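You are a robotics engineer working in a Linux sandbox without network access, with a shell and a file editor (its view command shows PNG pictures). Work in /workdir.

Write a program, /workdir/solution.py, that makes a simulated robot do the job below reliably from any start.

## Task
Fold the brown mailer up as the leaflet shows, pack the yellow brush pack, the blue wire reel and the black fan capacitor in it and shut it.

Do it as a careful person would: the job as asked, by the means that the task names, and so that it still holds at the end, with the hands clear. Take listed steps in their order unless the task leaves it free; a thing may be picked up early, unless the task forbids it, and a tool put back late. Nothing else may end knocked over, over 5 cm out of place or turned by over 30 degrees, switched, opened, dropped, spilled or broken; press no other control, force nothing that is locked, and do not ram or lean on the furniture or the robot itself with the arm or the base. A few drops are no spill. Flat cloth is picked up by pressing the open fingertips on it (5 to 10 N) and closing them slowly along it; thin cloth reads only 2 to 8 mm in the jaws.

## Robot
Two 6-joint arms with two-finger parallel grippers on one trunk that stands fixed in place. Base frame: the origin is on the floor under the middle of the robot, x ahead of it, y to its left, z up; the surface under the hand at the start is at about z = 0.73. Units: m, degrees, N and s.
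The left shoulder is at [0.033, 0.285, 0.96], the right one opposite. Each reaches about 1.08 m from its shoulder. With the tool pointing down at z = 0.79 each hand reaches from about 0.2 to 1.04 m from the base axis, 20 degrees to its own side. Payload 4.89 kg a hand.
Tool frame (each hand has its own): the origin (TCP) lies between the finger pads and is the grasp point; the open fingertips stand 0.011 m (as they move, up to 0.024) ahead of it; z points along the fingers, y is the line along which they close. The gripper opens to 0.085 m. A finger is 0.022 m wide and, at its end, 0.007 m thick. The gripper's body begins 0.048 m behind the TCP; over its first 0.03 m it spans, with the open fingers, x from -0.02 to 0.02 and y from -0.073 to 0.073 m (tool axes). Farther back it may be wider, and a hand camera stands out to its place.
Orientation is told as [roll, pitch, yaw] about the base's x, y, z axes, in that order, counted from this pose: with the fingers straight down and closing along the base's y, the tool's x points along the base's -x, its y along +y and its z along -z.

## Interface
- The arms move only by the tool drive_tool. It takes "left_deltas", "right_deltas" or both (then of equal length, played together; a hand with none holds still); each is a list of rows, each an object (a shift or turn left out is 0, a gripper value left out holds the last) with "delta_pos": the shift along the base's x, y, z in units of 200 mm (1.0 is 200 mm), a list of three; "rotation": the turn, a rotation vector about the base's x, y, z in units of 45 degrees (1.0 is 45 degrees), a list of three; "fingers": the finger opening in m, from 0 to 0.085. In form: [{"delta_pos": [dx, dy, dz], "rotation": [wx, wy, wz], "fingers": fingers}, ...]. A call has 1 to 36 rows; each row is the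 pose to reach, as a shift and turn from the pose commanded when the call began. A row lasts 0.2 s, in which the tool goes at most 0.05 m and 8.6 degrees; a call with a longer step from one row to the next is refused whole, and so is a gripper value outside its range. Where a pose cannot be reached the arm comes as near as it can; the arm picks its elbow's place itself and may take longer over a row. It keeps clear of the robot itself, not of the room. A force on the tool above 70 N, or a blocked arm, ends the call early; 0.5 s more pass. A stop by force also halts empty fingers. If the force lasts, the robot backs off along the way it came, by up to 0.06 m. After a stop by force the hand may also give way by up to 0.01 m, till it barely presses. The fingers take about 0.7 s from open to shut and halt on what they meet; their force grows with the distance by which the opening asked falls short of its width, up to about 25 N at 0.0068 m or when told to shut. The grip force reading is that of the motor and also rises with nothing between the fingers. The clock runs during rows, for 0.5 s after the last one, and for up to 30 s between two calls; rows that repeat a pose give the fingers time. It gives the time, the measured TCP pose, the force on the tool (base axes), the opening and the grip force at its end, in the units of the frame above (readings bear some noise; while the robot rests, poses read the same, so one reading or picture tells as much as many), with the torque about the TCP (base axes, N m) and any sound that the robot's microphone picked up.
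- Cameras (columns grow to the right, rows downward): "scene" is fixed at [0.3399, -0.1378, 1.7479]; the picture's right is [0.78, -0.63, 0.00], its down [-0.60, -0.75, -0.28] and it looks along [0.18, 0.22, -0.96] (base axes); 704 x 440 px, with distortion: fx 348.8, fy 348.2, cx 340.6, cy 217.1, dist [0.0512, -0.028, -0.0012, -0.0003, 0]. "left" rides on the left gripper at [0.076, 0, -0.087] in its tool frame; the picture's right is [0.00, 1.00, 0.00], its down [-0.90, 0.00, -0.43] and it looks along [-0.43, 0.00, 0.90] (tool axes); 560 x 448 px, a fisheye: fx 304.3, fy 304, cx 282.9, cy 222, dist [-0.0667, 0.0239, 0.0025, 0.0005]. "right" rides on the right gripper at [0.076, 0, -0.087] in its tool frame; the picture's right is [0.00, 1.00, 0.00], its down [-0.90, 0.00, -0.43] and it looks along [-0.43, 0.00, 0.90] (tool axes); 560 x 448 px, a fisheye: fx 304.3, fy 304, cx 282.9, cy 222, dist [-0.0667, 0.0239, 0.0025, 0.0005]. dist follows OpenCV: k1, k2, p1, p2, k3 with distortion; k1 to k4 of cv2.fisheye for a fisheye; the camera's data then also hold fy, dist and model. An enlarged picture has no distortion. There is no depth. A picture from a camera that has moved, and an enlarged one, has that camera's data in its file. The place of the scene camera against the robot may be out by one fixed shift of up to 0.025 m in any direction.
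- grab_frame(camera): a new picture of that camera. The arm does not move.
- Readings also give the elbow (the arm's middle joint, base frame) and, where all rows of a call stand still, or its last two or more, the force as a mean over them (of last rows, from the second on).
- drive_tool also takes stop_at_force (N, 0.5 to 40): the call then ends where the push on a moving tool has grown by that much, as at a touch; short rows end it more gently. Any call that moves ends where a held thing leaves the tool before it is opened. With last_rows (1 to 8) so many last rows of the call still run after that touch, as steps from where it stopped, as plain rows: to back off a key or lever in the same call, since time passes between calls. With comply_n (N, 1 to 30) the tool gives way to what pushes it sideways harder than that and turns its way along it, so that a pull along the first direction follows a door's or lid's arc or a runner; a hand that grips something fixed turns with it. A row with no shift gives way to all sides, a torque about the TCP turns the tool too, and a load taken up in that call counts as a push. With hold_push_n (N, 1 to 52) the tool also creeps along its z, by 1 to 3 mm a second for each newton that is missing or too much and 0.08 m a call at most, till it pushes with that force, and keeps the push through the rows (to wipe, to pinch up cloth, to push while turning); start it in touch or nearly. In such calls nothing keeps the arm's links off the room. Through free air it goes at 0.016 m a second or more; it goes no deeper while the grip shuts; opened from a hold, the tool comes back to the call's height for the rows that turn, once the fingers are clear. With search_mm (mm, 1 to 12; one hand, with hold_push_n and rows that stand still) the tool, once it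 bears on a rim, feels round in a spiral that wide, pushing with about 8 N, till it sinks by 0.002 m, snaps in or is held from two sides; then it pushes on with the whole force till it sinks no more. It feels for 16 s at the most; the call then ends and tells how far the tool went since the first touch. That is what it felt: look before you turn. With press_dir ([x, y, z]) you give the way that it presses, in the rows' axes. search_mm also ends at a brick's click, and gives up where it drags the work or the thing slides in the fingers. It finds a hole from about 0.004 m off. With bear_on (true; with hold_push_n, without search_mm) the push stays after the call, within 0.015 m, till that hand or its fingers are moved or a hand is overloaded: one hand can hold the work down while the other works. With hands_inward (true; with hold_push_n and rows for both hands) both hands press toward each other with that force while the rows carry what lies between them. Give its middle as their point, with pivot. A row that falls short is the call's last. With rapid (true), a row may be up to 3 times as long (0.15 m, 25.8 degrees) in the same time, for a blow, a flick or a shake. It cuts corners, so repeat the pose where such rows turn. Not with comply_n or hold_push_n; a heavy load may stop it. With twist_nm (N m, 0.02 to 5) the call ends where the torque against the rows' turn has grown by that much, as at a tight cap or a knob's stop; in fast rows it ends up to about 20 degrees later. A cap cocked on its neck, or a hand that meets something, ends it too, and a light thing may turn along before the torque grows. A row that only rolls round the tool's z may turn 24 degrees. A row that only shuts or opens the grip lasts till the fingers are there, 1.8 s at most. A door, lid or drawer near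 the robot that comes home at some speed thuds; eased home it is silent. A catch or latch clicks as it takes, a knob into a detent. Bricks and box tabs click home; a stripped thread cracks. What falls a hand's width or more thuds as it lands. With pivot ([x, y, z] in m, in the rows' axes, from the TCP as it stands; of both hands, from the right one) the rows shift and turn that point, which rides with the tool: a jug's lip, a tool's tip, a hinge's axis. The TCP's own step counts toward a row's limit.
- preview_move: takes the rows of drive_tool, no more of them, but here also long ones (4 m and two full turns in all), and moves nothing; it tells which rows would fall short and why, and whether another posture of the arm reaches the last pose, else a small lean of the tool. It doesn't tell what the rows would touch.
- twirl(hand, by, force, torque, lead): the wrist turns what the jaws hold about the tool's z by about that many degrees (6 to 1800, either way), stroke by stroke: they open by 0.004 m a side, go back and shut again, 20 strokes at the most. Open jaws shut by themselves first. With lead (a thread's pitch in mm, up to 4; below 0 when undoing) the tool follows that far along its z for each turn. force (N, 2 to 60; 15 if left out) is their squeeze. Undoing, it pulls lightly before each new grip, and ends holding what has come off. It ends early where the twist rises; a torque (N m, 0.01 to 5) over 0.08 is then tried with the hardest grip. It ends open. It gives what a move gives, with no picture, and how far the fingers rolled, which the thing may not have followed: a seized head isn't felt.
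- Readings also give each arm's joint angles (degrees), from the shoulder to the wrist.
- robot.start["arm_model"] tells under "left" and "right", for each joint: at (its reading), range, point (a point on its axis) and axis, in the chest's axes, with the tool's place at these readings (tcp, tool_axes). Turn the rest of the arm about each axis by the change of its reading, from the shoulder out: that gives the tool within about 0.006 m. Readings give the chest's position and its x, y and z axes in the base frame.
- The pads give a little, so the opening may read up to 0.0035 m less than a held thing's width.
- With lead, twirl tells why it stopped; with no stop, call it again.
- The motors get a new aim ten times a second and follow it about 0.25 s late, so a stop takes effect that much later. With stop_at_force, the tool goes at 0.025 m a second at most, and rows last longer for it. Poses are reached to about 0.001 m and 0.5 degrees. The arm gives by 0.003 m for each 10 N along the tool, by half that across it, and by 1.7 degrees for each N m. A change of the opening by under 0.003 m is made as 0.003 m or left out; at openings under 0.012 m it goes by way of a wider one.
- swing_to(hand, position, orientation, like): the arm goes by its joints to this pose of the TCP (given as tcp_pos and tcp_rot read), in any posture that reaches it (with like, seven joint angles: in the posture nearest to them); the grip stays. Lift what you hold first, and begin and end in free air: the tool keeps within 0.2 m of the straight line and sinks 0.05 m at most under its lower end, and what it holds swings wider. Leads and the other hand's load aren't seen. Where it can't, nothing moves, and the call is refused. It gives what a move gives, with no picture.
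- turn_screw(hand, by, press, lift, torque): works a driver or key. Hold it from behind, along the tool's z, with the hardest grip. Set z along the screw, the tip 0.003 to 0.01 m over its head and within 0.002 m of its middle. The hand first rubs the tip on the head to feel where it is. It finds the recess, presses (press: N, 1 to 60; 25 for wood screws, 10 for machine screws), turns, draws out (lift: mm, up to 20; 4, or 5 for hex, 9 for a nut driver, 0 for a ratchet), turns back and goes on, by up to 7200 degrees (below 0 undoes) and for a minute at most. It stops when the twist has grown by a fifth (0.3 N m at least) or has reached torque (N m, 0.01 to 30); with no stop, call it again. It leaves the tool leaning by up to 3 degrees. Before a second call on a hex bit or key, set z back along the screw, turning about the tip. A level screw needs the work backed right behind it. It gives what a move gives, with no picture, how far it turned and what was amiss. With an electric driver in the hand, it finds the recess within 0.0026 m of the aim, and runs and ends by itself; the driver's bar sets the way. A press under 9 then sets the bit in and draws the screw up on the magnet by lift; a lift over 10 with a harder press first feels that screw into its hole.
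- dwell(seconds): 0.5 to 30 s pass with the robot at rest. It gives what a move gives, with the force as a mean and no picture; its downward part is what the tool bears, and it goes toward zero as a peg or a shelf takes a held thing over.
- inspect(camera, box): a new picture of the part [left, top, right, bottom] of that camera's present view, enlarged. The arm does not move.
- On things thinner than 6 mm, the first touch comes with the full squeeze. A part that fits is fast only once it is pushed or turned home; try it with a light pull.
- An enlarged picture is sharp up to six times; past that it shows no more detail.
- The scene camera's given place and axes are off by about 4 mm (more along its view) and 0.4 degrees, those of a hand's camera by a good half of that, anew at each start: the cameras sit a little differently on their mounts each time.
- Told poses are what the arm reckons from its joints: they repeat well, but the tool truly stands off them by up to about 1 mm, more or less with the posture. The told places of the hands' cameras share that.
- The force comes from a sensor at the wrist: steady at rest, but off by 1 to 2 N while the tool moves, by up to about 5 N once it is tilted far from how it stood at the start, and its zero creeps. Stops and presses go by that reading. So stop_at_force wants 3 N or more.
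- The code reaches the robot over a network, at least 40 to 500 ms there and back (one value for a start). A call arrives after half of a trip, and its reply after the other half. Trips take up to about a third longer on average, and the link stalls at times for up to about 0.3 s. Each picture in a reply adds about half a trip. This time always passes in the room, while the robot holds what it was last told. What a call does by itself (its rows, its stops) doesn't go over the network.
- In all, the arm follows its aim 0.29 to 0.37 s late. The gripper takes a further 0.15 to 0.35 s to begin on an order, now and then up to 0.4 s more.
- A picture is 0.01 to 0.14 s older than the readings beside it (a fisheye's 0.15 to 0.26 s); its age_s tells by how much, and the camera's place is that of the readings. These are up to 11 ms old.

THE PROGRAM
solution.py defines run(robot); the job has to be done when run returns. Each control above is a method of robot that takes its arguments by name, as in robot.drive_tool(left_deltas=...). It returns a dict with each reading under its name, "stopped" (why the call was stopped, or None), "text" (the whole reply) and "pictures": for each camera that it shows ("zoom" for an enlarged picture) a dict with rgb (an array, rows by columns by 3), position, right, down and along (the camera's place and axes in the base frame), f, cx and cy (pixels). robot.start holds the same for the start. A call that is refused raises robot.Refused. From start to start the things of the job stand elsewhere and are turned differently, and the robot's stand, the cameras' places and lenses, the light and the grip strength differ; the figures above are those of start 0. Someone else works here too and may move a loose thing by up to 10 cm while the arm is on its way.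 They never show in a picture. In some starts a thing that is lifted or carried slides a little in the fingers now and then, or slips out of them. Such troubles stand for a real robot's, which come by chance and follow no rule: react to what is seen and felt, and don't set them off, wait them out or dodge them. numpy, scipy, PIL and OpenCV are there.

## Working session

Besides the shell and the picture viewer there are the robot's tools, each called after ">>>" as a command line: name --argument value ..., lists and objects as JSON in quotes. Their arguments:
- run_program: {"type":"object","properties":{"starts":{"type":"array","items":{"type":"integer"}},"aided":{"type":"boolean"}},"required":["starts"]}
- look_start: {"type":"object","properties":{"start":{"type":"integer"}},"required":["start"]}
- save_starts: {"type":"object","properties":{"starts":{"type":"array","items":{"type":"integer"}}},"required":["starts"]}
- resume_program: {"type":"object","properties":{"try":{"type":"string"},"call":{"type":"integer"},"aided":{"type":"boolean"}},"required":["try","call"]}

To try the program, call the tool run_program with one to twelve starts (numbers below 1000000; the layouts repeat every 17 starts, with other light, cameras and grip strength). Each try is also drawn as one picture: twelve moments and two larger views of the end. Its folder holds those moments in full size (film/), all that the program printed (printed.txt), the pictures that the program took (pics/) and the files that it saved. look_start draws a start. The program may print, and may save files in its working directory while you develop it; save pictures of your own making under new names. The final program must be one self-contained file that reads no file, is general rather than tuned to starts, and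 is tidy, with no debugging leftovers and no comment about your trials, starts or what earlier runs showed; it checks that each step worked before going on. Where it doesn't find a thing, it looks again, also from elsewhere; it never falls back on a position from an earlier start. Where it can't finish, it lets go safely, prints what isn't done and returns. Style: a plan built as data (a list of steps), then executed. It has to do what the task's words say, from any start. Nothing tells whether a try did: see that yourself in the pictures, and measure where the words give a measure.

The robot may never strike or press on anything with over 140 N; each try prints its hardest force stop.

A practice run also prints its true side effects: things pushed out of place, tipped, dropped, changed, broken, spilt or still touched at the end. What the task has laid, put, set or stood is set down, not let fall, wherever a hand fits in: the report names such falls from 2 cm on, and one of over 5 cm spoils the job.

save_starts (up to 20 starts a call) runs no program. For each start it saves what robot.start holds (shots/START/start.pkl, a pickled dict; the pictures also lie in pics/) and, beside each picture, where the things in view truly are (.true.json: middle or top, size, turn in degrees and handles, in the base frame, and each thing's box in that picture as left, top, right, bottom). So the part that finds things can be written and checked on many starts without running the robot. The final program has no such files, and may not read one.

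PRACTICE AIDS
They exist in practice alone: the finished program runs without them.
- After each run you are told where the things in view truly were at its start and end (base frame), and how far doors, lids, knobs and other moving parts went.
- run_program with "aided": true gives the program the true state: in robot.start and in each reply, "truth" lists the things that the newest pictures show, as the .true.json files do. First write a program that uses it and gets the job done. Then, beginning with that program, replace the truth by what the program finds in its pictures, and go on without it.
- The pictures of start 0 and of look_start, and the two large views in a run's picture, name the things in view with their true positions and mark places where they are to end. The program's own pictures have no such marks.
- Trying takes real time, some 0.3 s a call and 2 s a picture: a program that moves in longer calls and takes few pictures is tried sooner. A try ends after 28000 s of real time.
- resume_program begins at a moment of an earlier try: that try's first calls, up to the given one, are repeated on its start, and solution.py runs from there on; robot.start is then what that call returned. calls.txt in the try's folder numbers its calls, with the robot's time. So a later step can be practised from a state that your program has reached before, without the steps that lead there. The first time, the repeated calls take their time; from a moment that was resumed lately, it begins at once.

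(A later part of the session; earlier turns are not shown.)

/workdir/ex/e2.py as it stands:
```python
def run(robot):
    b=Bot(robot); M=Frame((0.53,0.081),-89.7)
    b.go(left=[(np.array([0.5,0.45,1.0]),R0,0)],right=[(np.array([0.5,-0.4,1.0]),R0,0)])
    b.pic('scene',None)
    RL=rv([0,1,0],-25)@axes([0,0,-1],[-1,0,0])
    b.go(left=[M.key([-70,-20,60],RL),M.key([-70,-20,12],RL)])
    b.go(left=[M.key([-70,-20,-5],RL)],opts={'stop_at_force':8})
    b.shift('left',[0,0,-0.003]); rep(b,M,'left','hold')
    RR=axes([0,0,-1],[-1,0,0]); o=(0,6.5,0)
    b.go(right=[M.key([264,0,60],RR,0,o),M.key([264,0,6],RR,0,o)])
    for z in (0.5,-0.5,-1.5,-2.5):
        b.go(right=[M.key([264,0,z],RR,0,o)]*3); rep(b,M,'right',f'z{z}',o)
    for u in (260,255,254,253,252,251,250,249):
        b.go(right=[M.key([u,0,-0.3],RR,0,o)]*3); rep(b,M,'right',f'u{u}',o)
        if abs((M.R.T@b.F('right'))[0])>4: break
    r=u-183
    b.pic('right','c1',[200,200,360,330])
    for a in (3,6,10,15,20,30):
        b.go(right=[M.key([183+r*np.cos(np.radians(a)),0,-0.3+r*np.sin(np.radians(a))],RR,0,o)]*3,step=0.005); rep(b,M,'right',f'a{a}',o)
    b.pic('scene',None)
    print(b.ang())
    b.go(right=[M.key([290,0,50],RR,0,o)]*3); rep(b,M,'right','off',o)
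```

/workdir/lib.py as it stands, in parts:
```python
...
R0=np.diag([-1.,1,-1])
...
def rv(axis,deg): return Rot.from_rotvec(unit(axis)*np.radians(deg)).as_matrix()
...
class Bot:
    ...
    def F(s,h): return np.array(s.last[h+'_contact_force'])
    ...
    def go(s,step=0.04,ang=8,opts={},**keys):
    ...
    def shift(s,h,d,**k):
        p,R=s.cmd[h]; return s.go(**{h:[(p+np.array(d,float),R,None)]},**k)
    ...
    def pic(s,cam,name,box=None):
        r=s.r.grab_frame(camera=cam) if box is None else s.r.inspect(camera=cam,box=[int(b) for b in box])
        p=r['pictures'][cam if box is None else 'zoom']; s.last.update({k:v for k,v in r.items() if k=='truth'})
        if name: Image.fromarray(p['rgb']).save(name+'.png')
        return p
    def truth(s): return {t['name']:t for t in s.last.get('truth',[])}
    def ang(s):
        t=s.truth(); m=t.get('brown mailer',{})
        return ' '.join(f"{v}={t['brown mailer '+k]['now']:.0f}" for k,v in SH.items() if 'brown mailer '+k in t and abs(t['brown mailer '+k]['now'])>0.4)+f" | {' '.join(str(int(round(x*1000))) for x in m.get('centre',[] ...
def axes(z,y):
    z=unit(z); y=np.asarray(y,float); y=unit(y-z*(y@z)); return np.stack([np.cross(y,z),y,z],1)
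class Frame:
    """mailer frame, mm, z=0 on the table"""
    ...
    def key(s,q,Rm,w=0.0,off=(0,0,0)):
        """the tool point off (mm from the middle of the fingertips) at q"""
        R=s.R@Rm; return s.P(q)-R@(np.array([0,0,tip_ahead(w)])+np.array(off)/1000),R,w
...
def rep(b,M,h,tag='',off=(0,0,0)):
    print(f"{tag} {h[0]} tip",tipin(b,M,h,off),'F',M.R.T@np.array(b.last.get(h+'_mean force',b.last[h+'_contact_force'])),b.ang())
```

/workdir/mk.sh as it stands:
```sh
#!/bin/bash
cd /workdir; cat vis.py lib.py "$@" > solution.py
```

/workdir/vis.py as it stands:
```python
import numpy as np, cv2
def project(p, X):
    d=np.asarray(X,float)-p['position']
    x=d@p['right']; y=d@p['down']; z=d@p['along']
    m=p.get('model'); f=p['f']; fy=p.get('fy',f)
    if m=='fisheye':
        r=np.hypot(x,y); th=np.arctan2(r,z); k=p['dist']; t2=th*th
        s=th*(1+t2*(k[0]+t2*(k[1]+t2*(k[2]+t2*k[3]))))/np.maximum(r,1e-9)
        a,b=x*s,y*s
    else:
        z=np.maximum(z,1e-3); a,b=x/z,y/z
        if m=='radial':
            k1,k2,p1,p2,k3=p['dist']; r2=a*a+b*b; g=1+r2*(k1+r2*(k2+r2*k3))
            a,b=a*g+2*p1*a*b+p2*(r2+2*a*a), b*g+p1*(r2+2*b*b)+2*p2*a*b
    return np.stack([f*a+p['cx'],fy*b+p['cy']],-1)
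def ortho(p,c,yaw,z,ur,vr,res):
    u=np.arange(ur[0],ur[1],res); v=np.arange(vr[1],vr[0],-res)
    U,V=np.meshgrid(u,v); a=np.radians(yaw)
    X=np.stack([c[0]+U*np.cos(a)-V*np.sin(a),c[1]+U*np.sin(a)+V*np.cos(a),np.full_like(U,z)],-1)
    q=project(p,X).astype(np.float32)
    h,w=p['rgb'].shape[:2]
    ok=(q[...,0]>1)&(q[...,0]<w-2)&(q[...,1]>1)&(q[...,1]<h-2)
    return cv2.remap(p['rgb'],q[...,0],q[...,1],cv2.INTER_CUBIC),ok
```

>>> run_program --starts '[4]' --aided true

```text
start 4: the program ran to its end; ended at 24 s after 13 calls; force stops 0; side effects: spares box is still touched; picture: runs/011_start4/film.png
truly, at the start (base frame, m): brown mailer middle [0.53, 0.081, 0.731], turned -90.0 degrees; yellow brush pack middle [0.509, -0.268, 0.738], turned -179.0 degrees; brown mailer inside top [0.534, 0.081, 0.733], turned -90.0 degrees; blue wire reel middle [0.604, -0.215, 0.738], turned -136.0 degrees; black fan capacitor middle [0.59, 0.395, 0.738], turned 106.0 degrees; brown mailer right inner wall middle [0.531, -0.138, 0.731], turned to 0.0 degrees (shut 90.0, open 0.0); brown mailer right back ear middle [0.63, -0.047, 0.731], turned to 0.0 degrees (shut 90.0, open 0.0); brown mailer right wall top middle [0.531, -0.099, 0.731], turned to 0.0 degrees (shut 90.0, open 0.0); brown mailer right lid wing middle [0.73, -0.037, 0.731], turned to 0.0 degrees (shut 90.0, open 0.0); brown mailer right outer wall middle [0.531, -0.059, 0.731], turned to 0.0 degrees (shut 90.0, open 0.0); brown mailer left outer wall middle [0.529, 0.221, 0.731], turned to 0.0 degrees (shut 90.0, open 0.0); brown mailer left wall top middle [0.529, 0.261, 0.731], turned to 0.0 degrees (shut 90.0, open 0.0); brown mailer left front ear middle [0.43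, 0.21, 0.731], turned to -0.0 degrees (shut 90.0, open 0.0); brown mailer left inner wall middle [0.529, 0.3, 0.731], turned to 0.0 degrees (shut 90.0, open 0.0); brown mailer left back ear middle [0.628, 0.211, 0.731], turned to 0.0 degrees (shut 90.0, open 0.0); brown mailer front wall middle [0.429, 0.081, 0.731], turned to 0.0 degrees (shut 90.0, open 0.0)
truly, at the end (base frame, m): brown mailer middle [0.533, 0.081, 0.731], turned -89.0 degrees; yellow brush pack middle [0.509, -0.268, 0.738], turned -179.0 degrees; brown mailer inside top [0.537, 0.081, 0.733], turned -89.0 degrees; blue wire reel middle [0.604, -0.215, 0.738], turned -136.0 degrees; black fan capacitor middle [0.59, 0.395, 0.738], turned 106.0 degrees; brown mailer front wall middle [0.433, 0.08, 0.732], turned to 0.1 degrees (shut 90.0, open 0.0); brown mailer back wall middle [0.633, 0.082, 0.731], turned to 0.0 degrees (shut 90.0, open 0.0); brown mailer right front ear middle [0.435, -0.049, 0.732], turned to 0.0 degrees (shut 90.0, open 0.0); brown mailer left outer wall middle [0.531, 0.221, 0.732], turned to 0.4 degrees (shut 90.0, open 0.0); brown mailer left back ear middle [0.631, 0.211, 0.732], turned to 0.0 degrees (shut 90.0, open 0.0); brown mailer right outer wall middle [0.534, -0.059, 0.732], turned to 0.0 degrees (shut 90.0, open 0.0); brown mailer right back ear middle [0.633, -0.047, 0.732], turned to 0.0 degrees (shut 90.0, open 0.0); brown mailer left front ear middle [0.432, 0.209, 0.732], turned to 0.0 degrees (shut 90.0, open 0.0); brown mailer left wall top middle [0.531, 0.261, 0.732], turned to -0.1 degrees (shut 90.0, open 0.0); brown mailer lid middle [0.732, 0.083, 0.732], turned to -0.0 degrees (shut 90.0, open 0.0); brown mailer right wall top middle [0.535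, -0.099, 0.732], turned to -0.0 degrees (shut 90.0, open 0.0)
truly, parts that move: brown mailer right inner wall turns from 90 (shut) to 0 (open) degrees: 0 at the start, 0 to 0 on the way, 0 at the end; brown mailer right back ear turns from 90 (shut) to 0 (open) degrees: 0 at the start, 0 to 0 on the way, 0 at the end; brown mailer right wall top turns from 90 (shut) to 0 (open) degrees: 0 at the start, 0 to 0 on the way, -0 at the end; brown mailer right lid wing turns from 90 (shut) to 0 (open) degrees: 0 at the start, 0 to 0 on the way, 0 at the end; brown mailer right outer wall turns from 90 (shut) to 0 (open) degrees: 0 at the start, 0 to 0 on the way, 0 at the end; brown mailer left outer wall turns from 90 (shut) to 0 (open) degrees: 0 at the start, 0 to 0.5 on the way, 0.4 at the end; brown mailer left wall top turns from 90 (shut) to 0 (open) degrees: 0 at the start, -0.1 to 0 on the way, -0.1 at the end; brown mailer left front ear turns from 90 (shut) to 0 (open) degrees: -0 at the start, -0 to -0 on the way, 0 at the end
   ! stopped in row 1 (left hand): touch
hold l tip [-10.   20.1   7.9] F [-1.1 -6.8 31.1]  | 530 81 731 -90.0 t0
u134 r tip [  25.  -136.7    0.9] F [ 0.3 -5.7  2.2] lo=0 | 530 81 731 -90.0 t0
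u132 r tip [  24.9 -135.7    1. ] F [ 1.6 -9.3  3.5] lo=0 | 531 81 731 -90.0 t0
u131 r tip [  24.9 -135.4    1. ] F [  1.8 -10.3   4. ] lo=0 | 531 81 731 -90.0 t0
u130 r tip [  25.3 -134.6    0.9] F [  0.4 -11.8   4. ]  | 532 81 731 -90.0 t0
a5 r tip [  25.2 -134.2    5.1] F [ 0.9 -9.3 -0.9] F=3 | 532 81 731 -90.0 t0
a10 r tip [  25.3 -133.5   10.4] F [ 1.1 -9.8 -1.3] F=8 | 532 81 731 -90.0 t0
a20 r tip [  24.7 -126.    23.2] F [ 0.4 -3.7 -0.3]  | 533 81 731 -89.0 t0
```

```bash
cd /workdir; head -16 $(ls -d runs/* | tail -1)/printed.txt
```

```text
   ! stopped in row 1 (left hand): touch
hold l tip [-10.   20.1   7.9] F [-1.1 -6.8 31.1]  | 530 81 731 -90.0 t0
u134 r tip [  25.  -136.7    0.9] F [ 0.3 -5.7  2.2] lo=0 | 530 81 731 -90.0 t0
u132 r tip [  24.9 -135.7    1. ] F [ 1.6 -9.3  3.5] lo=0 | 531 81 731 -90.0 t0
u131 r tip [  24.9 -135.4    1. ] F [  1.8 -10.3   4. ] lo=0 | 531 81 731 -90.0 t0
u130 r tip [  25.3 -134.6    0.9] F [  0.4 -11.8   4. ]  | 532 81 731 -90.0 t0
a5 r tip [  25.2 -134.2    5.1] F [ 0.9 -9.3 -0.9] F=3 | 532 81 731 -90.0 t0
a10 r tip [  25.3 -133.5   10.4] F [ 1.1 -9.8 -1.3] F=8 | 532 81 731 -90.0 t0
a20 r tip [  24.7 -126.    23.2] F [ 0.4 -3.7 -0.3]  | 533 81 731 -89.0 t0
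```

```bash
cd /workdir; cat > ex/e3.py <<'E'
def run(robot):
    b=Bot(robot); M=Frame((0.53,0.081),-89.7,0.7294)
    b.go(left=[(np.array([0.5,0.45,1.0]),R0,0.085)],right=[(np.array([0.5,-0.4,1.0]),R0,0)])
    b.pic('scene',None)
    RL=rv([1,0,0],-30)@axes([0,0,-1],[-1,0,0]); W=0.085
    b.go(left=[M.key([-10,25,60],RL,W),M.key([-10,25,14],RL,W)])
    b.go(left=[M.key([-10,25,-5],RL,W)],opts={'stop_at_force':8})
    b.shift('left',[0,0,-0.009]); rep(b,M,'left','hold')
    RR=axes([0,0,-1],[0,1,0]); o=(0,5,0); U=25
    b.go(right=[M.key([U,-145,60],RR,0,o),M.key([U,-145,0.0],RR,0,o)])
    for u in (137,135,133,132,131,130,129):
        b.go(right=[M.key([U,-u,0.0],RR,0,o)]*3); rep(b,M,'right',f'u{u}',o)
        if abs((M.R.T@b.F('right'))[1])>8: break
    r=u-64
    def K(a,r,tilt=0,z0=0.0): return M.key([U,-64-r*np.cos(np.radians(a)),z0+r*np.sin(np.radians(a))],rv([1,0,0],tilt)@RR,0,o)
    for a in (10,20,30,40,50,60):
        b.go(right=[K(a-5,r,0,a/40)]+[K(a,r,0,a/40)]*2,step=0.01); rep(b,M,'right',f'a{a}',o)
        if b.truth()['brown mailer front wall']['now']<a/3: return
    b.go(right=[K(60,85,0),K(30,95,0)],step=0.01); rep(b,M,'right',f'off',o)
E
./mk.sh ex/e3.py
```

```text
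(no output)
```

>>> run_program --starts '[4]' --aided true

```text
start 4: the program ran to its end; ended at 31 s after 18 calls; force stops 0; side effects: spares box is still touched; picture: runs/012_start4/film.png
truly, at the start (base frame, m): brown mailer middle [0.53, 0.081, 0.731], turned -90.0 degrees; yellow brush pack middle [0.509, -0.268, 0.738], turned -179.0 degrees; brown mailer inside top [0.534, 0.081, 0.733], turned -90.0 degrees; blue wire reel middle [0.604, -0.215, 0.738], turned -136.0 degrees; black fan capacitor middle [0.59, 0.395, 0.738], turned 106.0 degrees; brown mailer right inner wall middle [0.531, -0.138, 0.731], turned to 0.0 degrees (shut 90.0, open 0.0); brown mailer right back ear middle [0.63, -0.047, 0.731], turned to 0.0 degrees (shut 90.0, open 0.0); brown mailer right wall top middle [0.531, -0.099, 0.731], turned to 0.0 degrees (shut 90.0, open 0.0); brown mailer right lid wing middle [0.73, -0.037, 0.731], turned to 0.0 degrees (shut 90.0, open 0.0); brown mailer right outer wall middle [0.531, -0.059, 0.731], turned to 0.0 degrees (shut 90.0, open 0.0); brown mailer left outer wall middle [0.529, 0.221, 0.731], turned to 0.0 degrees (shut 90.0, open 0.0); brown mailer left wall top middle [0.529, 0.261, 0.731], turned to 0.0 degrees (shut 90.0, open 0.0); brown mailer left front ear middle [0.43, 0.21, 0.731], turned to -0.0 degrees (shut 90.0, open 0.0); brown mailer left inner wall middle [0.529, 0.3, 0.731], turned to 0.0 degrees (shut 90.0, open 0.0); brown mailer left back ear middle [0.628, 0.211, 0.731], turned to 0.0 degrees (shut 90.0, open 0.0); brown mailer front wall middle [0.429, 0.081, 0.731], turned to 0.0 degrees (shut 90.0, open 0.0)
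truly, at the end (base frame, m): brown mailer middle [0.533, 0.081, 0.731], turned -89.0 degrees; yellow brush pack middle [0.509, -0.268, 0.738], turned -179.0 degrees; brown mailer inside top [0.537, 0.081, 0.733], turned -89.0 degrees; blue wire reel middle [0.604, -0.215, 0.738], turned -136.0 degrees; black fan capacitor middle [0.59, 0.395, 0.738], turned 106.0 degrees; brown mailer back wall middle [0.633, 0.082, 0.731], turned to 0.0 degrees (shut 90.0, open 0.0); brown mailer front wall middle [0.436, 0.08, 0.747], turned to 25.1 degrees (shut 90.0, open 0.0); brown mailer right front ear middle [0.438, -0.049, 0.746], turned to 0.0 degrees (shut 90.0, open 0.0); brown mailer left outer wall middle [0.531, 0.221, 0.732], turned to 0.1 degrees (shut 90.0, open 0.0); brown mailer left back ear middle [0.631, 0.211, 0.732], turned to 0.0 degrees (shut 90.0, open 0.0); brown mailer right outer wall middle [0.534, -0.059, 0.731], turned to 0.0 degrees (shut 90.0, open 0.0); brown mailer right back ear middle [0.633, -0.047, 0.732], turned to 0.0 degrees (shut 90.0, open 0.0); brown mailer lid middle [0.732, 0.083, 0.732], turned to -0.0 degrees (shut 90.0, open 0.0); brown mailer left front ear middle [0.436, 0.209, 0.746], turned to 0.0 degrees (shut 90.0, open 0.0); brown mailer left wall top middle [0.531, 0.261, 0.732], turned to -0.0 degrees (shut 90.0, open 0.0); brown mailer right wall top middle [0.535, -0.099, 0.732], turned to -0.0 degrees (shut 90.0, open 0.0)
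truly, parts that move: brown mailer right inner wall turns from 90 (shut) to 0 (open) degrees: 0 at the start, 0 to 0 on the way, 0 at the end; brown mailer right back ear turns from 90 (shut) to 0 (open) degrees: 0 at the start, 0 to 0 on the way, 0 at the end; brown mailer right wall top turns from 90 (shut) to 0 (open) degrees: 0 at the start, 0 to 0 on the way, -0 at the end; brown mailer right lid wing turns from 90 (shut) to 0 (open) degrees: 0 at the start, 0 to 0 on the way, 0 at the end; brown mailer right outer wall turns from 90 (shut) to 0 (open) degrees: 0 at the start, 0 to 0 on the way, 0 at the end; brown mailer left outer wall turns from 90 (shut) to 0 (open) degrees: 0 at the start, 0 to 0.1 on the way, 0.1 at the end; brown mailer left wall top turns from 90 (shut) to 0 (open) degrees: 0 at the start, 0 to 0 on the way, -0 at the end; brown mailer left front ear turns from 90 (shut) to 0 (open) degrees: -0 at the start, -0 to -0 on the way, 0 at the end
   ! stopped in row 1 (left hand): touch
hold l tip [-10.2  25.2   8. ] F [ 0.3 -5.2 25.1]  | 530 81 731 -90.0 t0
u137 r tip [  24.7 -137.8   -0.1] F [-0.1 -0.7  0.6]  | 530 81 731 -90.0 t0
u135 r tip [  25.1 -137.1    0. ] F [-0.2 -4.4  0.1]  | 530 81 731 -90.0 t0
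u133 r tip [  25.2 -136.    -0.4] F [ 1.2 -7.2  1.1]  | 531 81 731 -90.0 t0
u132 r tip [  25.2 -135.7   -0.4] F [ 1.2 -7.9  1.3]  | 531 81 731 -90.0 t0
u131 r tip [  24.9 -134.9   -0. ] F [ 2.  -9.   1.4]  | 532 81 731 -90.0 t0
a10 r tip [  25.3 -133.4   11.3] F [ 1.  -7.8 -1.9] F=9 | 533 81 731 -89.0 t0
a20 r tip [  25.4 -130.4   22.3] F [ 1.1 -8.2 -2. ] F=18 | 533 81 731 -89.0 t0
a30 r tip [  25.3 -125.5   33.7] F [ 0.9 -8.2 -0.2] F=27 | 533 81 731 -89.0 t0
a40 r tip [  25.5 -118.4   44.3] F [ 1.  -9.3  2.1] F=37 | 533 81 731 -89.0 t0
a50 r tip [  25.3 -110.1   53.6] F [ 2.1 -8.8  4.1] F=47 | 533 81 731 -89.0 t0
a60 r tip [  25.1 -100.    61.5] F [ 1.1 -8.4  6.3] F=57 | 533 81 731 -89.0 t0
off r tip [  24.9 -146.7   47.2] F [-0.3  0.7 -0.2] F=25 | 533 81 731 -89.0 t0
```

```bash
cd /workdir; cat > ex/e4.py <<'E'
def run(robot):
    b=Bot(robot); M=Frame((0.533,0.081),-89.3,0.7294)
    RR=axes([0,0,-1],[0,1,0]); o=(0,6,0); U=25
    def K(a,r,tilt=0,z0=1.5,t=1.5):
        a=np.radians(a); return M.key([U,-64-r*np.cos(a)-t*np.sin(a),z0+r*np.sin(a)-t*np.cos(a)],rv([1,0,0],tilt)@RR,0,o)
    b.go(right=[K(12,95,35),K(15,68,35)])
    b.go(right=[K(a,66,35) for a in (20,30,40,50,60)],step=0.01); rep(b,M,'right','60',o)
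    for top,back in ((90,45),(110,60),(130,75),(150,85),(172,90)):
        cur=b.truth()['brown mailer front wall']['now']
        b.go(right=[K(a,63,25) for a in np.arange(cur,top,8)]+[K(top,63,25)]*3,step=0.01); rep(b,M,'right',f'TOP {top}',o)
        b.go(right=[K(a,63,25) for a in np.arange(top,back,-8)]+[K(back,63,25)]*3,step=0.01); rep(b,M,'right',f'released',o)
        b.last=robot.dwell(seconds=10); rep(b,M,'right','10s',o)
    b.go(right=[K(70,63,25),K(50,63,25)]); b.last=robot.dwell(seconds=30); rep(b,M,'right','30s',o)
    b.last=robot.dwell(seconds=30); rep(b,M,'right','30s',o)
E
./mk.sh ex/e4.py
```

```text
(no output)
```

>>> resume_program --try "runs/012_start4" --call 18 --aided true

```text
start 4: the program ran to its end; ended at 183 s after 20 calls; force stops 0; side effects: spares box is still touched; picture: runs/013_start4/film.png
truly, at the start (base frame, m): brown mailer middle [0.53, 0.081, 0.731], turned -90.0 degrees; yellow brush pack middle [0.509, -0.268, 0.738], turned -179.0 degrees; brown mailer inside top [0.534, 0.081, 0.733], turned -90.0 degrees; blue wire reel middle [0.604, -0.215, 0.738], turned -136.0 degrees; black fan capacitor middle [0.59, 0.395, 0.738], turned 106.0 degrees; brown mailer right inner wall middle [0.531, -0.138, 0.731], turned to 0.0 degrees (shut 90.0, open 0.0); brown mailer right back ear middle [0.63, -0.047, 0.731], turned to 0.0 degrees (shut 90.0, open 0.0); brown mailer right wall top middle [0.531, -0.099, 0.731], turned to 0.0 degrees (shut 90.0, open 0.0); brown mailer right lid wing middle [0.73, -0.037, 0.731], turned to 0.0 degrees (shut 90.0, open 0.0); brown mailer right outer wall middle [0.531, -0.059, 0.731], turned to 0.0 degrees (shut 90.0, open 0.0); brown mailer left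 outer wall middle [0.529, 0.221, 0.731], turned to 0.0 degrees (shut 90.0, open 0.0); brown mailer left wall top middle [0.529, 0.261, 0.731], turned to 0.0 degrees (shut 90.0, open 0.0); brown mailer left front ear middle [0.43, 0.21, 0.731], turned to -0.0 degrees (shut 90.0, open 0.0); brown mailer left inner wall middle [0.529, 0.3, 0.731], turned to 0.0 degrees (shut 90.0, open 0.0); brown mailer left back ear middle [0.628, 0.211, 0.731], turned to 0.0 degrees (shut 90.0, open 0.0); brown mailer front wall middle [0.429, 0.081, 0.731], turned to 0.0 degrees (shut 90.0, open 0.0)
truly, at the end (base frame, m): brown mailer middle [0.533, 0.081, 0.731], turned -89.0 degrees; yellow brush pack middle [0.509, -0.268, 0.738], turned -179.0 degrees; brown mailer inside top [0.537, 0.081, 0.733], turned -89.0 degrees; blue wire reel middle [0.604, -0.215, 0.738], turned -136.0 degrees; black fan capacitor middle [0.59, 0.395, 0.738], turned 106.0 degrees; brown mailer front wall middle [0.467, 0.08, 0.768], turned to 87.6 degrees (shut 90.0, open 0.0); brown mailer back wall middle [0.634, 0.082, 0.731], turned to 0.0 degrees (shut 90.0, open 0.0); brown mailer right front ear middle [0.451, -0.042, 0.766], turned to -38.9 degrees (shut 90.0, open 0.0); brown mailer left outer wall middle [0.532, 0.221, 0.732], turned to 0.0 degrees (shut 90.0, open 0.0); brown mailer left back ear middle [0.631, 0.211, 0.732], turned to 0.0 degrees (shut 90.0, open 0.0); brown mailer right outer wall middle [0.534, -0.059, 0.732], turned to 0.0 degrees (shut 90.0, open 0.0); brown mailer right back ear middle [0.633, -0.047, 0.732], turned to 0.0 degrees (shut 90.0, open 0.0); brown mailer left front ear middle [0.448, 0.203, 0.766], turned to -38.9 degrees (shut 90.0, open 0.0); brown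 mailer lid middle [0.732, 0.083, 0.732], turned to -0.0 degrees (shut 90.0, open 0.0); brown mailer left wall top middle [0.531, 0.261, 0.732], turned to -0.0 degrees (shut 90.0, open 0.0); brown mailer right wall top middle [0.535, -0.099, 0.732], turned to -0.0 degrees (shut 90.0, open 0.0)
truly, parts that move: brown mailer right inner wall turns from 90 (shut) to 0 (open) degrees: 0 at the start, 0 to 0 on the way, 0 at the end; brown mailer right back ear turns from 90 (shut) to 0 (open) degrees: 0 at the start, 0 to 0 on the way, 0 at the end; brown mailer right wall top turns from 90 (shut) to 0 (open) degrees: 0 at the start, 0 to 0 on the way, -0 at the end; brown mailer right lid wing turns from 90 (shut) to 0 (open) degrees: 0 at the start, 0 to 0 on the way, 0 at the end; brown mailer right outer wall turns from 90 (shut) to 0 (open) degrees: 0 at the start, 0 to 0 on the way, 0 at the end; brown mailer left outer wall turns from 90 (shut) to 0 (open) degrees: 0 at the start, 0 to 0.1 on the way, 0 at the end; brown mailer left wall top turns from 90 (shut) to 0 (open) degrees: 0 at the start, 0 to 0 on the way, -0 at the end; brown mailer left front ear turns from 90 (shut) to 0 (open) degrees: -0 at the start, -78.8 to -0 on the way, -38.9 at the end
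60 r tip [ 24.9 -98.6  59.5] F [-0.1 -3.8 -2.3] F=60 | 533 81 731 -89.0 t0
TOP 90 r tip [ 25.  -64.9  68.6] F [ 1.4 -3.8  5.8] F=89 | 533 81 731 -89.0 t0
released r tip [  25.  -111.1   50.7] F [ 1.1 -9.4  9.9] F=50 | 533 81 731 -89.0 t0
10s r tip [  24.8 -110.8   50.8] F [ 1.6 -9.2  9.4] F=50 | 533 81 731 -89.0 t0
TOP 110 r tip [ 24.8 -43.4  63.9] F [-0.5 -3.1  1.7] F=108 | 533 81 731 -89.0 t0
released r tip [ 24.7 -97.3  59.5] F [ 0.1 -4.5  6.2] F=64 | 533 81 731 -89.0 t0
10s r tip [ 24.7 -97.4  59.5] F [ 0.1 -4.6  6.2] F=64 | 533 81 731 -89.0 t0
TOP 130 r tip [ 24.9 -24.8  52.4] F [-0.9 -2.8  1. ] F=128 | 533 81 731 -89.0 t0
released r tip [ 24.9 -81.9  62.4] F [-0.5 -1.3 -0.6] F=78 | 533 81 731 -89.0 t0
10s r tip [ 24.9 -81.9  62.4] F [-0.6 -1.6 -0.7] F=78 | 533 81 731 -89.0 t0
TOP 150 r tip [ 24.8 -11.4  38.3] F [ 0.4 -8.7  9. ] F=145 lfe=-22 rfe=-22 | 533 81 731 -89.0 t0
released r tip [ 24.7 -71.1  64.2] F [-0.1 -1.3 -1.3] F=86 lfe=-8 rfe=-8 | 533 81 731 -89.0 t0
10s r tip [ 24.7 -71.   64.3] F [-0.1 -1.3 -1.3] F=86 lfe=-7 rfe=-7 | 533 81 731 -89.0 t0
TOP 172 r tip [25.1 -3.4 23.3] F [  4.9 -12.2  25.1] F=162 lfe=-79 rfe=-79 | 533 81 731 -89.0 t0
released r tip [ 25.  -65.5  64.9] F [ 0.  -0.6 -0.7] F=91 lfe=-39 rfe=-39 | 533 81 731 -89.0 t0
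10s r tip [ 25.  -65.5  64.9] F [ 0.  -0.8 -0.7] F=91 lfe=-39 rfe=-39 | 533 81 731 -89.0 t0
30s r tip [  25.2 -105.    49.4] F [-0.1 -1.  -0.3] F=88 lfe=-39 rfe=-39 | 533 81 731 -89.0 t0
30s r tip [  25.2 -105.    49.4] F [-0.1 -1.  -0.2] F=88 lfe=-39 rfe=-39 | 533 81 731 -89.0 t0
```

```bash
cd /workdir; cat > ex/e4.py <<'E'
def run(robot):
    b=Bot(robot); M=Frame((0.533,0.081),-89.3,0.7294)
    RR=axes([0,0,-1],[-1,0,0]); o=(-11,0,0); U=65
    def K(a,r,tilt=0,z0=1.5,t=1.5,o=o):
        a=np.radians(a); return M.key([U,-64-r*np.cos(a)-t*np.sin(a),z0+r*np.sin(a)-t*np.cos(a)],rv([1,0,0],tilt)@RR,0,o)
    A=lambda: b.truth()['brown mailer front wall']['now']
    b.go(right=[K(40,130,0),K(30,130,0),K(12,100,40),K(13,64,40)])
    b.go(right=[K(a,62,40) for a in (20,30,40,50,60)],step=0.01); rep(b,M,'right','60',o)
    for top,back,hold in ((100,35,0),(135,55,0),(135,55,30),(142,60,0)):
        b.go(right=[K(a,56,30) for a in np.arange(A(),top,8)]+[K(top,56,30)]*3,step=0.01); rep(b,M,'right',f'TOP {top}',o)
        if hold: b.last=robot.dwell(seconds=hold); rep(b,M,'right','held',o)
        b.go(right=[K(a,58,40) for a in np.arange(top,back,-8)]+[K(back,58,40)]*3,step=0.01); rep(b,M,'right',f'released',o)
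    # from the inside
    oi=(11,0,0); U=80
    b.go(right=[K(55,110,0),K(90,110,0),K(110,100,0,o=oi),K(100,55,0,t=-1.5,o=oi)])
    for low in (62,50,38):
        b.go(right=[K(a,55,0,t=-1.5,o=oi) for a in np.arange(85,low,-8)]+[K(low,55,0,t=-1.5,o=oi)]*3,step=0.01); rep(b,M,'right',f'LOW {low}',oi)
        b.go(right=[K(a,55,0,t=-1.5,o=oi) for a in np.arange(low,95,8)],step=0.01); rep(b,M,'right',f'released',oi)
    b.go(right=[K(95,110,0,o=oi),K(55,110,0),K(35,100,40),K(35,58,40)])
    top=138;back=55
    b.go(right=[K(a,56,30) for a in np.arange(A(),top,8)]+[K(top,56,30)]*3,step=0.01); rep(b,M,'right',f'TOP {top}',o)
    b.go(right=[K(a,58,40) for a in np.arange(top,back,-8)]+[K(back,58,40)]*3,step=0.01); rep(b,M,'right',f'released',o)
    # ear
    def E(a,s=45,h=50,wall=90):
        a=np.radians(a); q=np.array([100+s*np.cos(a)+10*np.sin(a),s*np.sin(a)-10*np.cos(a),h])
        return M.key(rv([1,0,0],90-wall)@q+[0,-64,1.5],rv([0,1,0],10)@RR,0)
    b.go(right=[E(-30,wall=75)])
    for top,back in ((90,20),(130,50),(165,70)):
        b.go(right=[E(a,wall=np.interp(a,[0,60,90,170],[90,85,74,52])) for a in list(np.arange(back-20,top,10))+[top]*3],step=0.01); rep(b,M,'right',f'EAR {top}')
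        b.go(right=[E(a,wall=74) for a in list(np.arange(top,back,-10))+[back]*3],step=0.01); rep(b,M,'right',f'released')
    b.pic('scene','s1',[250,130,480,300])
E
./mk.sh ex/e4.py
```

```text
(no output)
```

>>> resume_program --try "runs/012_start4" --call 18 --aided true

```text
start 4: the program ran to its end; ended at 149 s after 29 calls; force stops 0; side effects: spares box is still touched; picture: runs/014_start4/film.png
truly, at the start (base frame, m): brown mailer middle [0.53, 0.081, 0.731], turned -90.0 degrees; yellow brush pack middle [0.509, -0.268, 0.738], turned -179.0 degrees; brown mailer inside top [0.534, 0.081, 0.733], turned -90.0 degrees; blue wire reel middle [0.604, -0.215, 0.738], turned -136.0 degrees; black fan capacitor middle [0.59, 0.395, 0.738], turned 106.0 degrees; brown mailer right inner wall middle [0.531, -0.138, 0.731], turned to 0.0 degrees (shut 90.0, open 0.0); brown mailer right back ear middle [0.63, -0.047, 0.731], turned to 0.0 degrees (shut 90.0, open 0.0); brown mailer right wall top middle [0.531, -0.099, 0.731], turned to 0.0 degrees (shut 90.0, open 0.0); brown mailer right lid wing middle [0.73, -0.037, 0.731], turned to 0.0 degrees (shut 90.0, open 0.0); brown mailer right outer wall middle [0.531, -0.059, 0.731], turned to 0.0 degrees (shut 90.0, open 0.0); brown mailer left outer wall middle [0.529, 0.221, 0.731], turned to 0.0 degrees (shut 90.0, open 0.0); brown mailer left wall top middle [0.529, 0.261, 0.731], turned to 0.0 degrees (shut 90.0, open 0.0); brown mailer left front ear middle [0.43, 0.21, 0.731], turned to -0.0 degrees (shut 90.0, open 0.0); brown mailer left inner wall middle [0.529, 0.3, 0.731], turned to 0.0 degrees (shut 90.0, open 0.0); brown mailer left back ear middle [0.628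, 0.211, 0.731], turned to 0.0 degrees (shut 90.0, open 0.0); brown mailer front wall middle [0.429, 0.081, 0.731], turned to 0.0 degrees (shut 90.0, open 0.0)
truly, at the end (base frame, m): brown mailer middle [0.53, 0.092, 0.731], turned -93.0 degrees; yellow brush pack middle [0.509, -0.268, 0.738], turned -179.0 degrees; brown mailer inside top [0.534, 0.092, 0.733], turned -93.0 degrees; blue wire reel middle [0.604, -0.215, 0.738], turned -136.0 degrees; black fan capacitor middle [0.59, 0.395, 0.738], turned 106.0 degrees; brown mailer right front ear middle [0.449, -0.032, 0.765], turned to 2.5 degrees (shut 90.0, open 0.0); brown mailer back wall middle [0.63, 0.086, 0.731], turned to 0.0 degrees (shut 90.0, open 0.0); brown mailer right outer wall middle [0.521, -0.048, 0.731], turned to 0.0 degrees (shut 90.0, open 0.0); brown mailer right wall top middle [0.519, -0.088, 0.732], turned to 0.5 degrees (shut 90.0, open 0.0); brown mailer front wall middle [0.455, 0.096, 0.766], turned to 72.7 degrees (shut 90.0, open 0.0); brown mailer right inner wall middle [0.517, -0.127, 0.732], turned to 0.1 degrees (shut 90.0, open 0.0); brown mailer left outer wall middle [0.538, 0.232, 0.732], turned to 0.1 degrees (shut 90.0, open 0.0); brown mailer left back ear middle [0.636, 0.215, 0.732], turned to 1.2 degrees (shut 90.0, open 0.0); brown mailer right back ear middle [0.621, -0.043, 0.732], turned to 0.0 degrees (shut 90.0, open 0.0); brown mailer left front ear middle [0.462, 0.225, 0.765], turned to -1.2 degrees (shut 90.0, open 0.0); brown mailer lid middle [0.729, 0.08, 0.732], turned to -0.0 degrees (shut 90.0, open 0.0)
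truly, parts that move: brown mailer right inner wall turns from 90 (shut) to 0 (open) degrees: 0 at the start, 0 to 0.1 on the way, 0.1 at the end; brown mailer right back ear turns from 90 (shut) to 0 (open) degrees: 0 at the start, 0 to 0 on the way, 0 at the end; brown mailer right wall top turns from 90 (shut) to 0 (open) degrees: 0 at the start, 0 to 1 on the way, 0.5 at the end; brown mailer right lid wing turns from 90 (shut) to 0 (open) degrees: 0 at the start, 0 to 0 on the way, 0 at the end; brown mailer right outer wall turns from 90 (shut) to 0 (open) degrees: 0 at the start, 0 to 0 on the way, 0 at the end; brown mailer left outer wall turns from 90 (shut) to 0 (open) degrees: 0 at the start, 0 to 0.6 on the way, 0.1 at the end; brown mailer left wall top turns from 90 (shut) to 0 (open) degrees: 0 at the start, 0 to 0 on the way, -0 at the end; brown mailer left front ear turns from 90 (shut) to 0 (open) degrees: -0 at the start, -8.2 to -0 on the way, -1.2 at the end
60 r tip [ 65.1 -96.5  54.2] F [ 0.7 -4.8 -3.5] F=59 | 533 81 731 -89.0 t0
TOP 100 r tip [ 64.8 -56.   57.6] F [-0.3 -5.  -1.7] F=99 | 533 81 731 -89.0 t0
released r tip [  64.9 -111.8   34.2] F [-0.5 -1.1 -1.3] F=51 | 533 81 731 -89.0 t0
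TOP 135 r tip [ 65.5 -25.5  43.7] F [ 0.4 -4.3 -0.1] F=133 | 533 81 731 -89.0 t0
released r tip [ 65.2 -97.9  48.6] F [-0.1 -1.4 -1.7] F=70 | 533 81 731 -89.0 t0
TOP 135 r tip [ 65.1 -25.7  43.5] F [ 0.9 -3.7  0.2] F=134 | 533 81 731 -89.0 t0
held r tip [ 64.9 -25.8  43.5] F [ 0.9 -2.6  0.7] F=134 | 533 81 731 -89.0 t0
released r tip [ 64.8 -98.   49.1] F [-0.1 -1.6 -1.5] F=79 | 533 81 731 -89.0 t0
TOP 142 r tip [ 65.4 -21.7  39.2] F [ 2.4 -7.6  3.3] F=139 lfe=-8 rfe=-8 | 533 81 731 -89.0 t0
released r tip [ 65.1 -93.9  51.7] F [ 0.1 -1.5 -1.4] F=81 lfe=-1 rfe=-1 | 533 81 731 -89.0 t0
LOW 62 r tip [ 79.8 -88.2  51.4] F [-0.2  0.1  0.7] F=63 lfe=-1 rfe=-1 | 533 81 731 -89.0 t0
released r tip [ 79.7 -58.6  56.8] F [-0.1 -0.4  0. ] F=64 lfe=-1 rfe=-1 | 533 81 731 -89.0 t0
LOW 50 r tip [ 79.7 -97.1  45.6] F [0.6 0.8 1.3] F=52 lfe=-1 rfe=-1 | 533 81 731 -89.0 t0
released r tip [ 80.2 -62.8  56.9] F [-0.3 -0.7  0.3] F=64 lfe=-1 rfe=-1 | 533 81 731 -89.0 t0
LOW 38 r tip [  79.9 -106.5   37.1] F [-0.4  1.2  0.7] F=38 lfe=-1 rfe=-1 | 533 81 731 -89.0 t0
released r tip [ 80.1 -58.2  56.6] F [-0.  -0.5  0. ] F=62 lfe=-1 rfe=-1 | 533 81 731 -89.0 t0
TOP 138 r tip [ 80.3 -23.9  41.5] F [-0.4 -5.3  1.6] F=136 lfe=-3 rfe=-3 | 533 81 731 -89.0 t0
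released r tip [ 79.7 -98.2  48.6] F [-0.5 -1.5 -1.4] F=79 lfe=-1 rfe=-1 | 533 81 731 -89.0 t0
EAR 90 r tip [110.2 -33.4  63.1] F [ 4.8 -4.9  2.7] F=120 lfe=-1 rfe=2 lbe=1 lo=1 rt=1 | 534 82 731 -89.0 t0
released r tip [145.9 -71.7  51.8] F [ 0.1 -0.1  0.3] F=88 lfe=-1 rfe=5 lbe=1 lo=1 rt=1 | 534 82 731 -89.0 t0
EAR 130 r tip [ 79.3 -49.4  66.6] F [3.8 0.2 3.3] F=118 lfe=-1 rfe=2 lbe=1 rt=0 | 530 92 731 -93.0 t0
released r tip [137.1 -50.5  57.9] F [-0.4 -0.   0.1] F=79 lfe=-1 rfe=2 lbe=1 rt=0 | 530 92 731 -93.0 t0
EAR 165 r tip [ 59.  -76.1  54.4] F [-0.1 -0.1  0.5] F=73 lfe=-1 rfe=2 lbe=1 rt=0 | 530 92 731 -93.0 t0
released r tip [124.8 -40.6  60.4] F [ 0.  -0.   0.3] F=73 lfe=-1 rfe=2 lbe=1 rt=0 | 530 92 731 -93.0 t0
```

```bash
cd /workdir; for g in osmesa egl; do MUJOCO_GL=$g timeout 60 python3 -c "
import mujoco
m=mujoco.MjModel.from_xml_string('<mujoco><worldbody><light/><geom size=\"1\"/></worldbody></mujoco>');d=mujoco.MjData(m);r=mujoco.Renderer(m,100,100);r.update_scene(d);print(r.render().shape)" 2>&1 | tail -1; done
```

```text
AttributeError: 'NoneType' object has no attribute 'glGetError'
AttributeError: 'NoneType' object has no attribute 'eglQueryString'
```

```bash
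cd /workdir; cat > ex/e4.py <<'E'
def run(robot):
    b=Bot(robot); M=Frame((0.533,0.081),-89.3,0.7294)
    RR=axes([0,0,-1],[-1,0,0]); o=(-11,0,0); U=65
    def K(a,r,tilt=0,z0=1.5,t=1.5,o=o):
        a=np.radians(a); return M.key([U,-64-r*np.cos(a)-t*np.sin(a),z0+r*np.sin(a)-t*np.cos(a)],rv([1,0,0],tilt)@RR,0,o)
    A=lambda: b.truth()['brown mailer front wall']['now']
    b.go(right=[K(40,130,0),K(30,130,0),K(12,100,40),K(13,64,40)])
    b.go(right=[K(a,62,40) for a in (20,30,40,50,60)],step=0.02)
    for top,back,hold in ((141,65,0),(141,65,0),(141,65,5),(141,65,10),(141,70,30),(141,70,60)):
        b.go(right=[K(a,56,30) for a in np.arange(A(),top,20)]+[K(top,56,30)]*2,step=0.03); a=A()
        for k in range(0,hold,30): b.last=robot.dwell(seconds=min(30,hold))
        b.go(right=[K(a,58,30) for a in np.arange(top,back,-12)]+[K(back,58,30)]*2,step=0.03); print(a,hold,b.ang())
    def E(a,s=48,h=22,wall=90):
        n=np.array([np.sin(np.radians(a)),-np.cos(np.radians(a)),0]); d=np.array([np.cos(np.radians(a)),np.sin(np.radians(a)),0])
        q=np.array([100,-64,h])+s*d+1.5*n
        R=axes(-np.array([0,0,1])*np.cos(0.3)-n*np.sin(0.3),-d)
        return M.key(q,R,0,(-11,0,0))
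    b.go(right=[K(60,90,20),E(-25)])
    for top,back in ((90,30),(130,50),(170,70)):
        b.go(right=[E(a) for a in list(np.arange(back-30,top,7.5))+[top]*2],step=0.02); rep(b,M,'right',f'EAR {top}')
        b.go(right=[E(a) for a in list(np.arange(top,back,-7.5))+[back]*2],step=0.02); rep(b,M,'right',f'released')
    b.pic('scene','s1',[250,130,480,300])
E
./mk.sh ex/e4.py; cat > table.py <<'E'
import pickle,numpy as np,cv2,json
from vis import *
from PIL import Image
ims=[]
for s in range(17):
    p=pickle.load(open(f'shots/{s}/start.pkl','rb'))['pictures']['scene']
    o,ok=ortho(p,(0,0),-90,0.73,(-0.7,0.7),(0.2,1.3),0.004); o[~ok]=0
    o=o.copy()
    for x in np.arange(0.3,1.3,0.1): cv2.line(o,(0,int((1.3-x)/0.004)),(8 if abs(x-0.5)>0.01 and abs(x-1)>0.01 else 350,int((1.3-x)/0.004)),(0,255,0),1)
    cv2.line(o,(175,0),(175,275),(0,255,0),1); cv2.putText(o,str(s),(12,20),0,0.6,(255,255,0),2); ims.append(o)
ims+= [np.zeros_like(o)]*3
Image.fromarray(np.vstack([np.hstack(ims[i:i+5]) for i in range(0,20,5)])).save('m1.png')
E
python3 table.py
```

```text
(no output)
```

>>> resume_program --try "runs/012_start4" --call 18 --aided true

```text
start 4: the program ran to its end; ended at 200 s after 27 calls; force stops 0; side effects: spares box is still touched; picture: runs/015_start4/film.png
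truly, at the start (base frame, m): brown mailer middle [0.53, 0.081, 0.731], turned -90.0 degrees; yellow brush pack middle [0.509, -0.268, 0.738], turned -179.0 degrees; brown mailer inside top [0.534, 0.081, 0.733], turned -90.0 degrees; blue wire reel middle [0.604, -0.215, 0.738], turned -136.0 degrees; black fan capacitor middle [0.59, 0.395, 0.738], turned 106.0 degrees; brown mailer right inner wall middle [0.531, -0.138, 0.731], turned to 0.0 degrees (shut 90.0, open 0.0); brown mailer right back ear middle [0.63, -0.047, 0.731], turned to 0.0 degrees (shut 90.0, open 0.0); brown mailer right wall top middle [0.531, -0.099, 0.731], turned to 0.0 degrees (shut 90.0, open 0.0); brown mailer right lid wing middle [0.73, -0.037, 0.731], turned to 0.0 degrees (shut 90.0, open 0.0); brown mailer right outer wall middle [0.531, -0.059, 0.731], turned to 0.0 degrees (shut 90.0, open 0.0); brown mailer left outer wall middle [0.529, 0.221, 0.731], turned to 0.0 degrees (shut 90.0, open 0.0); brown mailer left wall top middle [0.529, 0.261, 0.731], turned to 0.0 degrees (shut 90.0, open 0.0); brown mailer left front ear middle [0.43, 0.21, 0.731], turned to -0.0 degrees (shut 90.0, open 0.0); brown mailer left inner wall middle [0.529, 0.3, 0.731], turned to 0.0 degrees (shut 90.0, open 0.0); brown mailer left back ear middle [0.628, 0.211, 0.731], turned to 0.0 degrees (shut 90.0, open 0.0); brown mailer front wall middle [0.429, 0.081, 0.731], turned to 0.0 degrees (shut 90.0, open 0.0)
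truly, at the end (base frame, m): brown mailer middle [0.533, 0.081, 0.731], turned -89.0 degrees; yellow brush pack middle [0.509, -0.268, 0.738], turned -179.0 degrees; brown mailer inside top [0.537, 0.081, 0.733], turned -89.0 degrees; blue wire reel middle [0.604, -0.215, 0.738], turned -136.0 degrees; black fan capacitor middle [0.59, 0.395, 0.738], turned 106.0 degrees; brown mailer right front ear middle [0.488, -0.022, 0.774], turned to 86.3 degrees (shut 90.0, open 0.0); brown mailer right outer wall middle [0.535, -0.059, 0.732], turned to 0.0 degrees (shut 90.0, open 0.0); brown mailer right wall top middle [0.536, -0.099, 0.732], turned to -0.0 degrees (shut 90.0, open 0.0); brown mailer back wall middle [0.634, 0.082, 0.731], turned to 0.0 degrees (shut 90.0, open 0.0); brown mailer right inner wall middle [0.537, -0.138, 0.732], turned to -0.0 degrees (shut 90.0, open 0.0); brown mailer front wall middle [0.458, 0.08, 0.766], turned to 72.4 degrees (shut 90.0, open 0.0); brown mailer right back ear middle [0.634, -0.046, 0.732], turned to 0.0 degrees (shut 90.0, open 0.0); brown mailer left outer wall middle [0.531, 0.221, 0.732], turned to 0.0 degrees (shut 90.0, open 0.0); brown mailer left back ear middle [0.631, 0.211, 0.732], turned to 0.0 degrees (shut 90.0, open 0.0); brown mailer left front ear middle [0.456, 0.209, 0.765], turned to -0.9 degrees (shut 90.0, open 0.0); brown mailer lid middle [0.733, 0.084, 0.732], turned to -0.0 degrees (shut 90.0, open 0.0)
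truly, parts that move: brown mailer right inner wall turns from 90 (shut) to 0 (open) degrees: 0 at the start, 0 to 0 on the way, -0 at the end; brown mailer right back ear turns from 90 (shut) to 0 (open) degrees: 0 at the start, 0 to 0 on the way, 0 at the end; brown mailer right wall top turns from 90 (shut) to 0 (open) degrees: 0 at the start, 0 to 0 on the way, -0 at the end; brown mailer right lid wing turns from 90 (shut) to 0 (open) degrees: 0 at the start, 0 to 0 on the way, 0 at the end; brown mailer right outer wall turns from 90 (shut) to 0 (open) degrees: 0 at the start, 0 to 0 on the way, 0 at the end; brown mailer left outer wall turns from 90 (shut) to 0 (open) degrees: 0 at the start, 0 to 0.1 on the way, 0 at the end; brown mailer left wall top turns from 90 (shut) to 0 (open) degrees: 0 at the start, 0 to 0 on the way, -0 at the end; brown mailer left front ear turns from 90 (shut) to 0 (open) degrees: -0 at the start, -8.1 to -0 on the way, -0.9 at the end
138.2 0 F=72 lfe=-1 rfe=-1 | 533 81 731 -89.0 t0
138.4 0 F=76 lfe=-1 rfe=-1 | 533 81 731 -89.0 t0
138.8 5 F=82 lfe=-1 rfe=-1 | 533 81 731 -89.0 t0
138.5 10 F=82 lfe=-1 rfe=-1 | 533 81 731 -89.0 t0
138.3 30 F=82 lfe=-1 rfe=-1 | 533 81 731 -89.0 t0
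138.2 60 F=82 lfe=-1 rfe=-1 | 533 81 731 -89.0 t0
EAR 90 r tip [112.5 -15.9  19.4] F [ 1.  -0.   1.1] F=84 lfe=-1 rfe=89 | 533 81 731 -89.0 t0
released r tip [147.4 -50.3  19.1] F [-0.1 -0.7 -0.3] F=82 lfe=-1 rfe=45 | 533 81 731 -89.0 t0
EAR 130 r tip [ 78.8 -18.8  19.3] F [-0.2  0.8  1.1] F=79 lfe=-1 rfe=127 | 533 81 731 -89.0 t0
released r tip [140.  -34.5  19.5] F [-0.3  0.3 -0.1] F=79 lfe=-1 rfe=66 | 533 81 731 -89.0 t0
EAR 170 r tip [ 55.  -43.3  19.5] F [0.3 0.6 0.9] F=72 lfe=-1 rfe=163 | 533 81 731 -89.0 t0
released r tip [127.9 -22.1  19.6] F [-0.2 -0.3  0.4] F=72 lfe=-1 rfe=86 | 533 81 731 -89.0 t0
```

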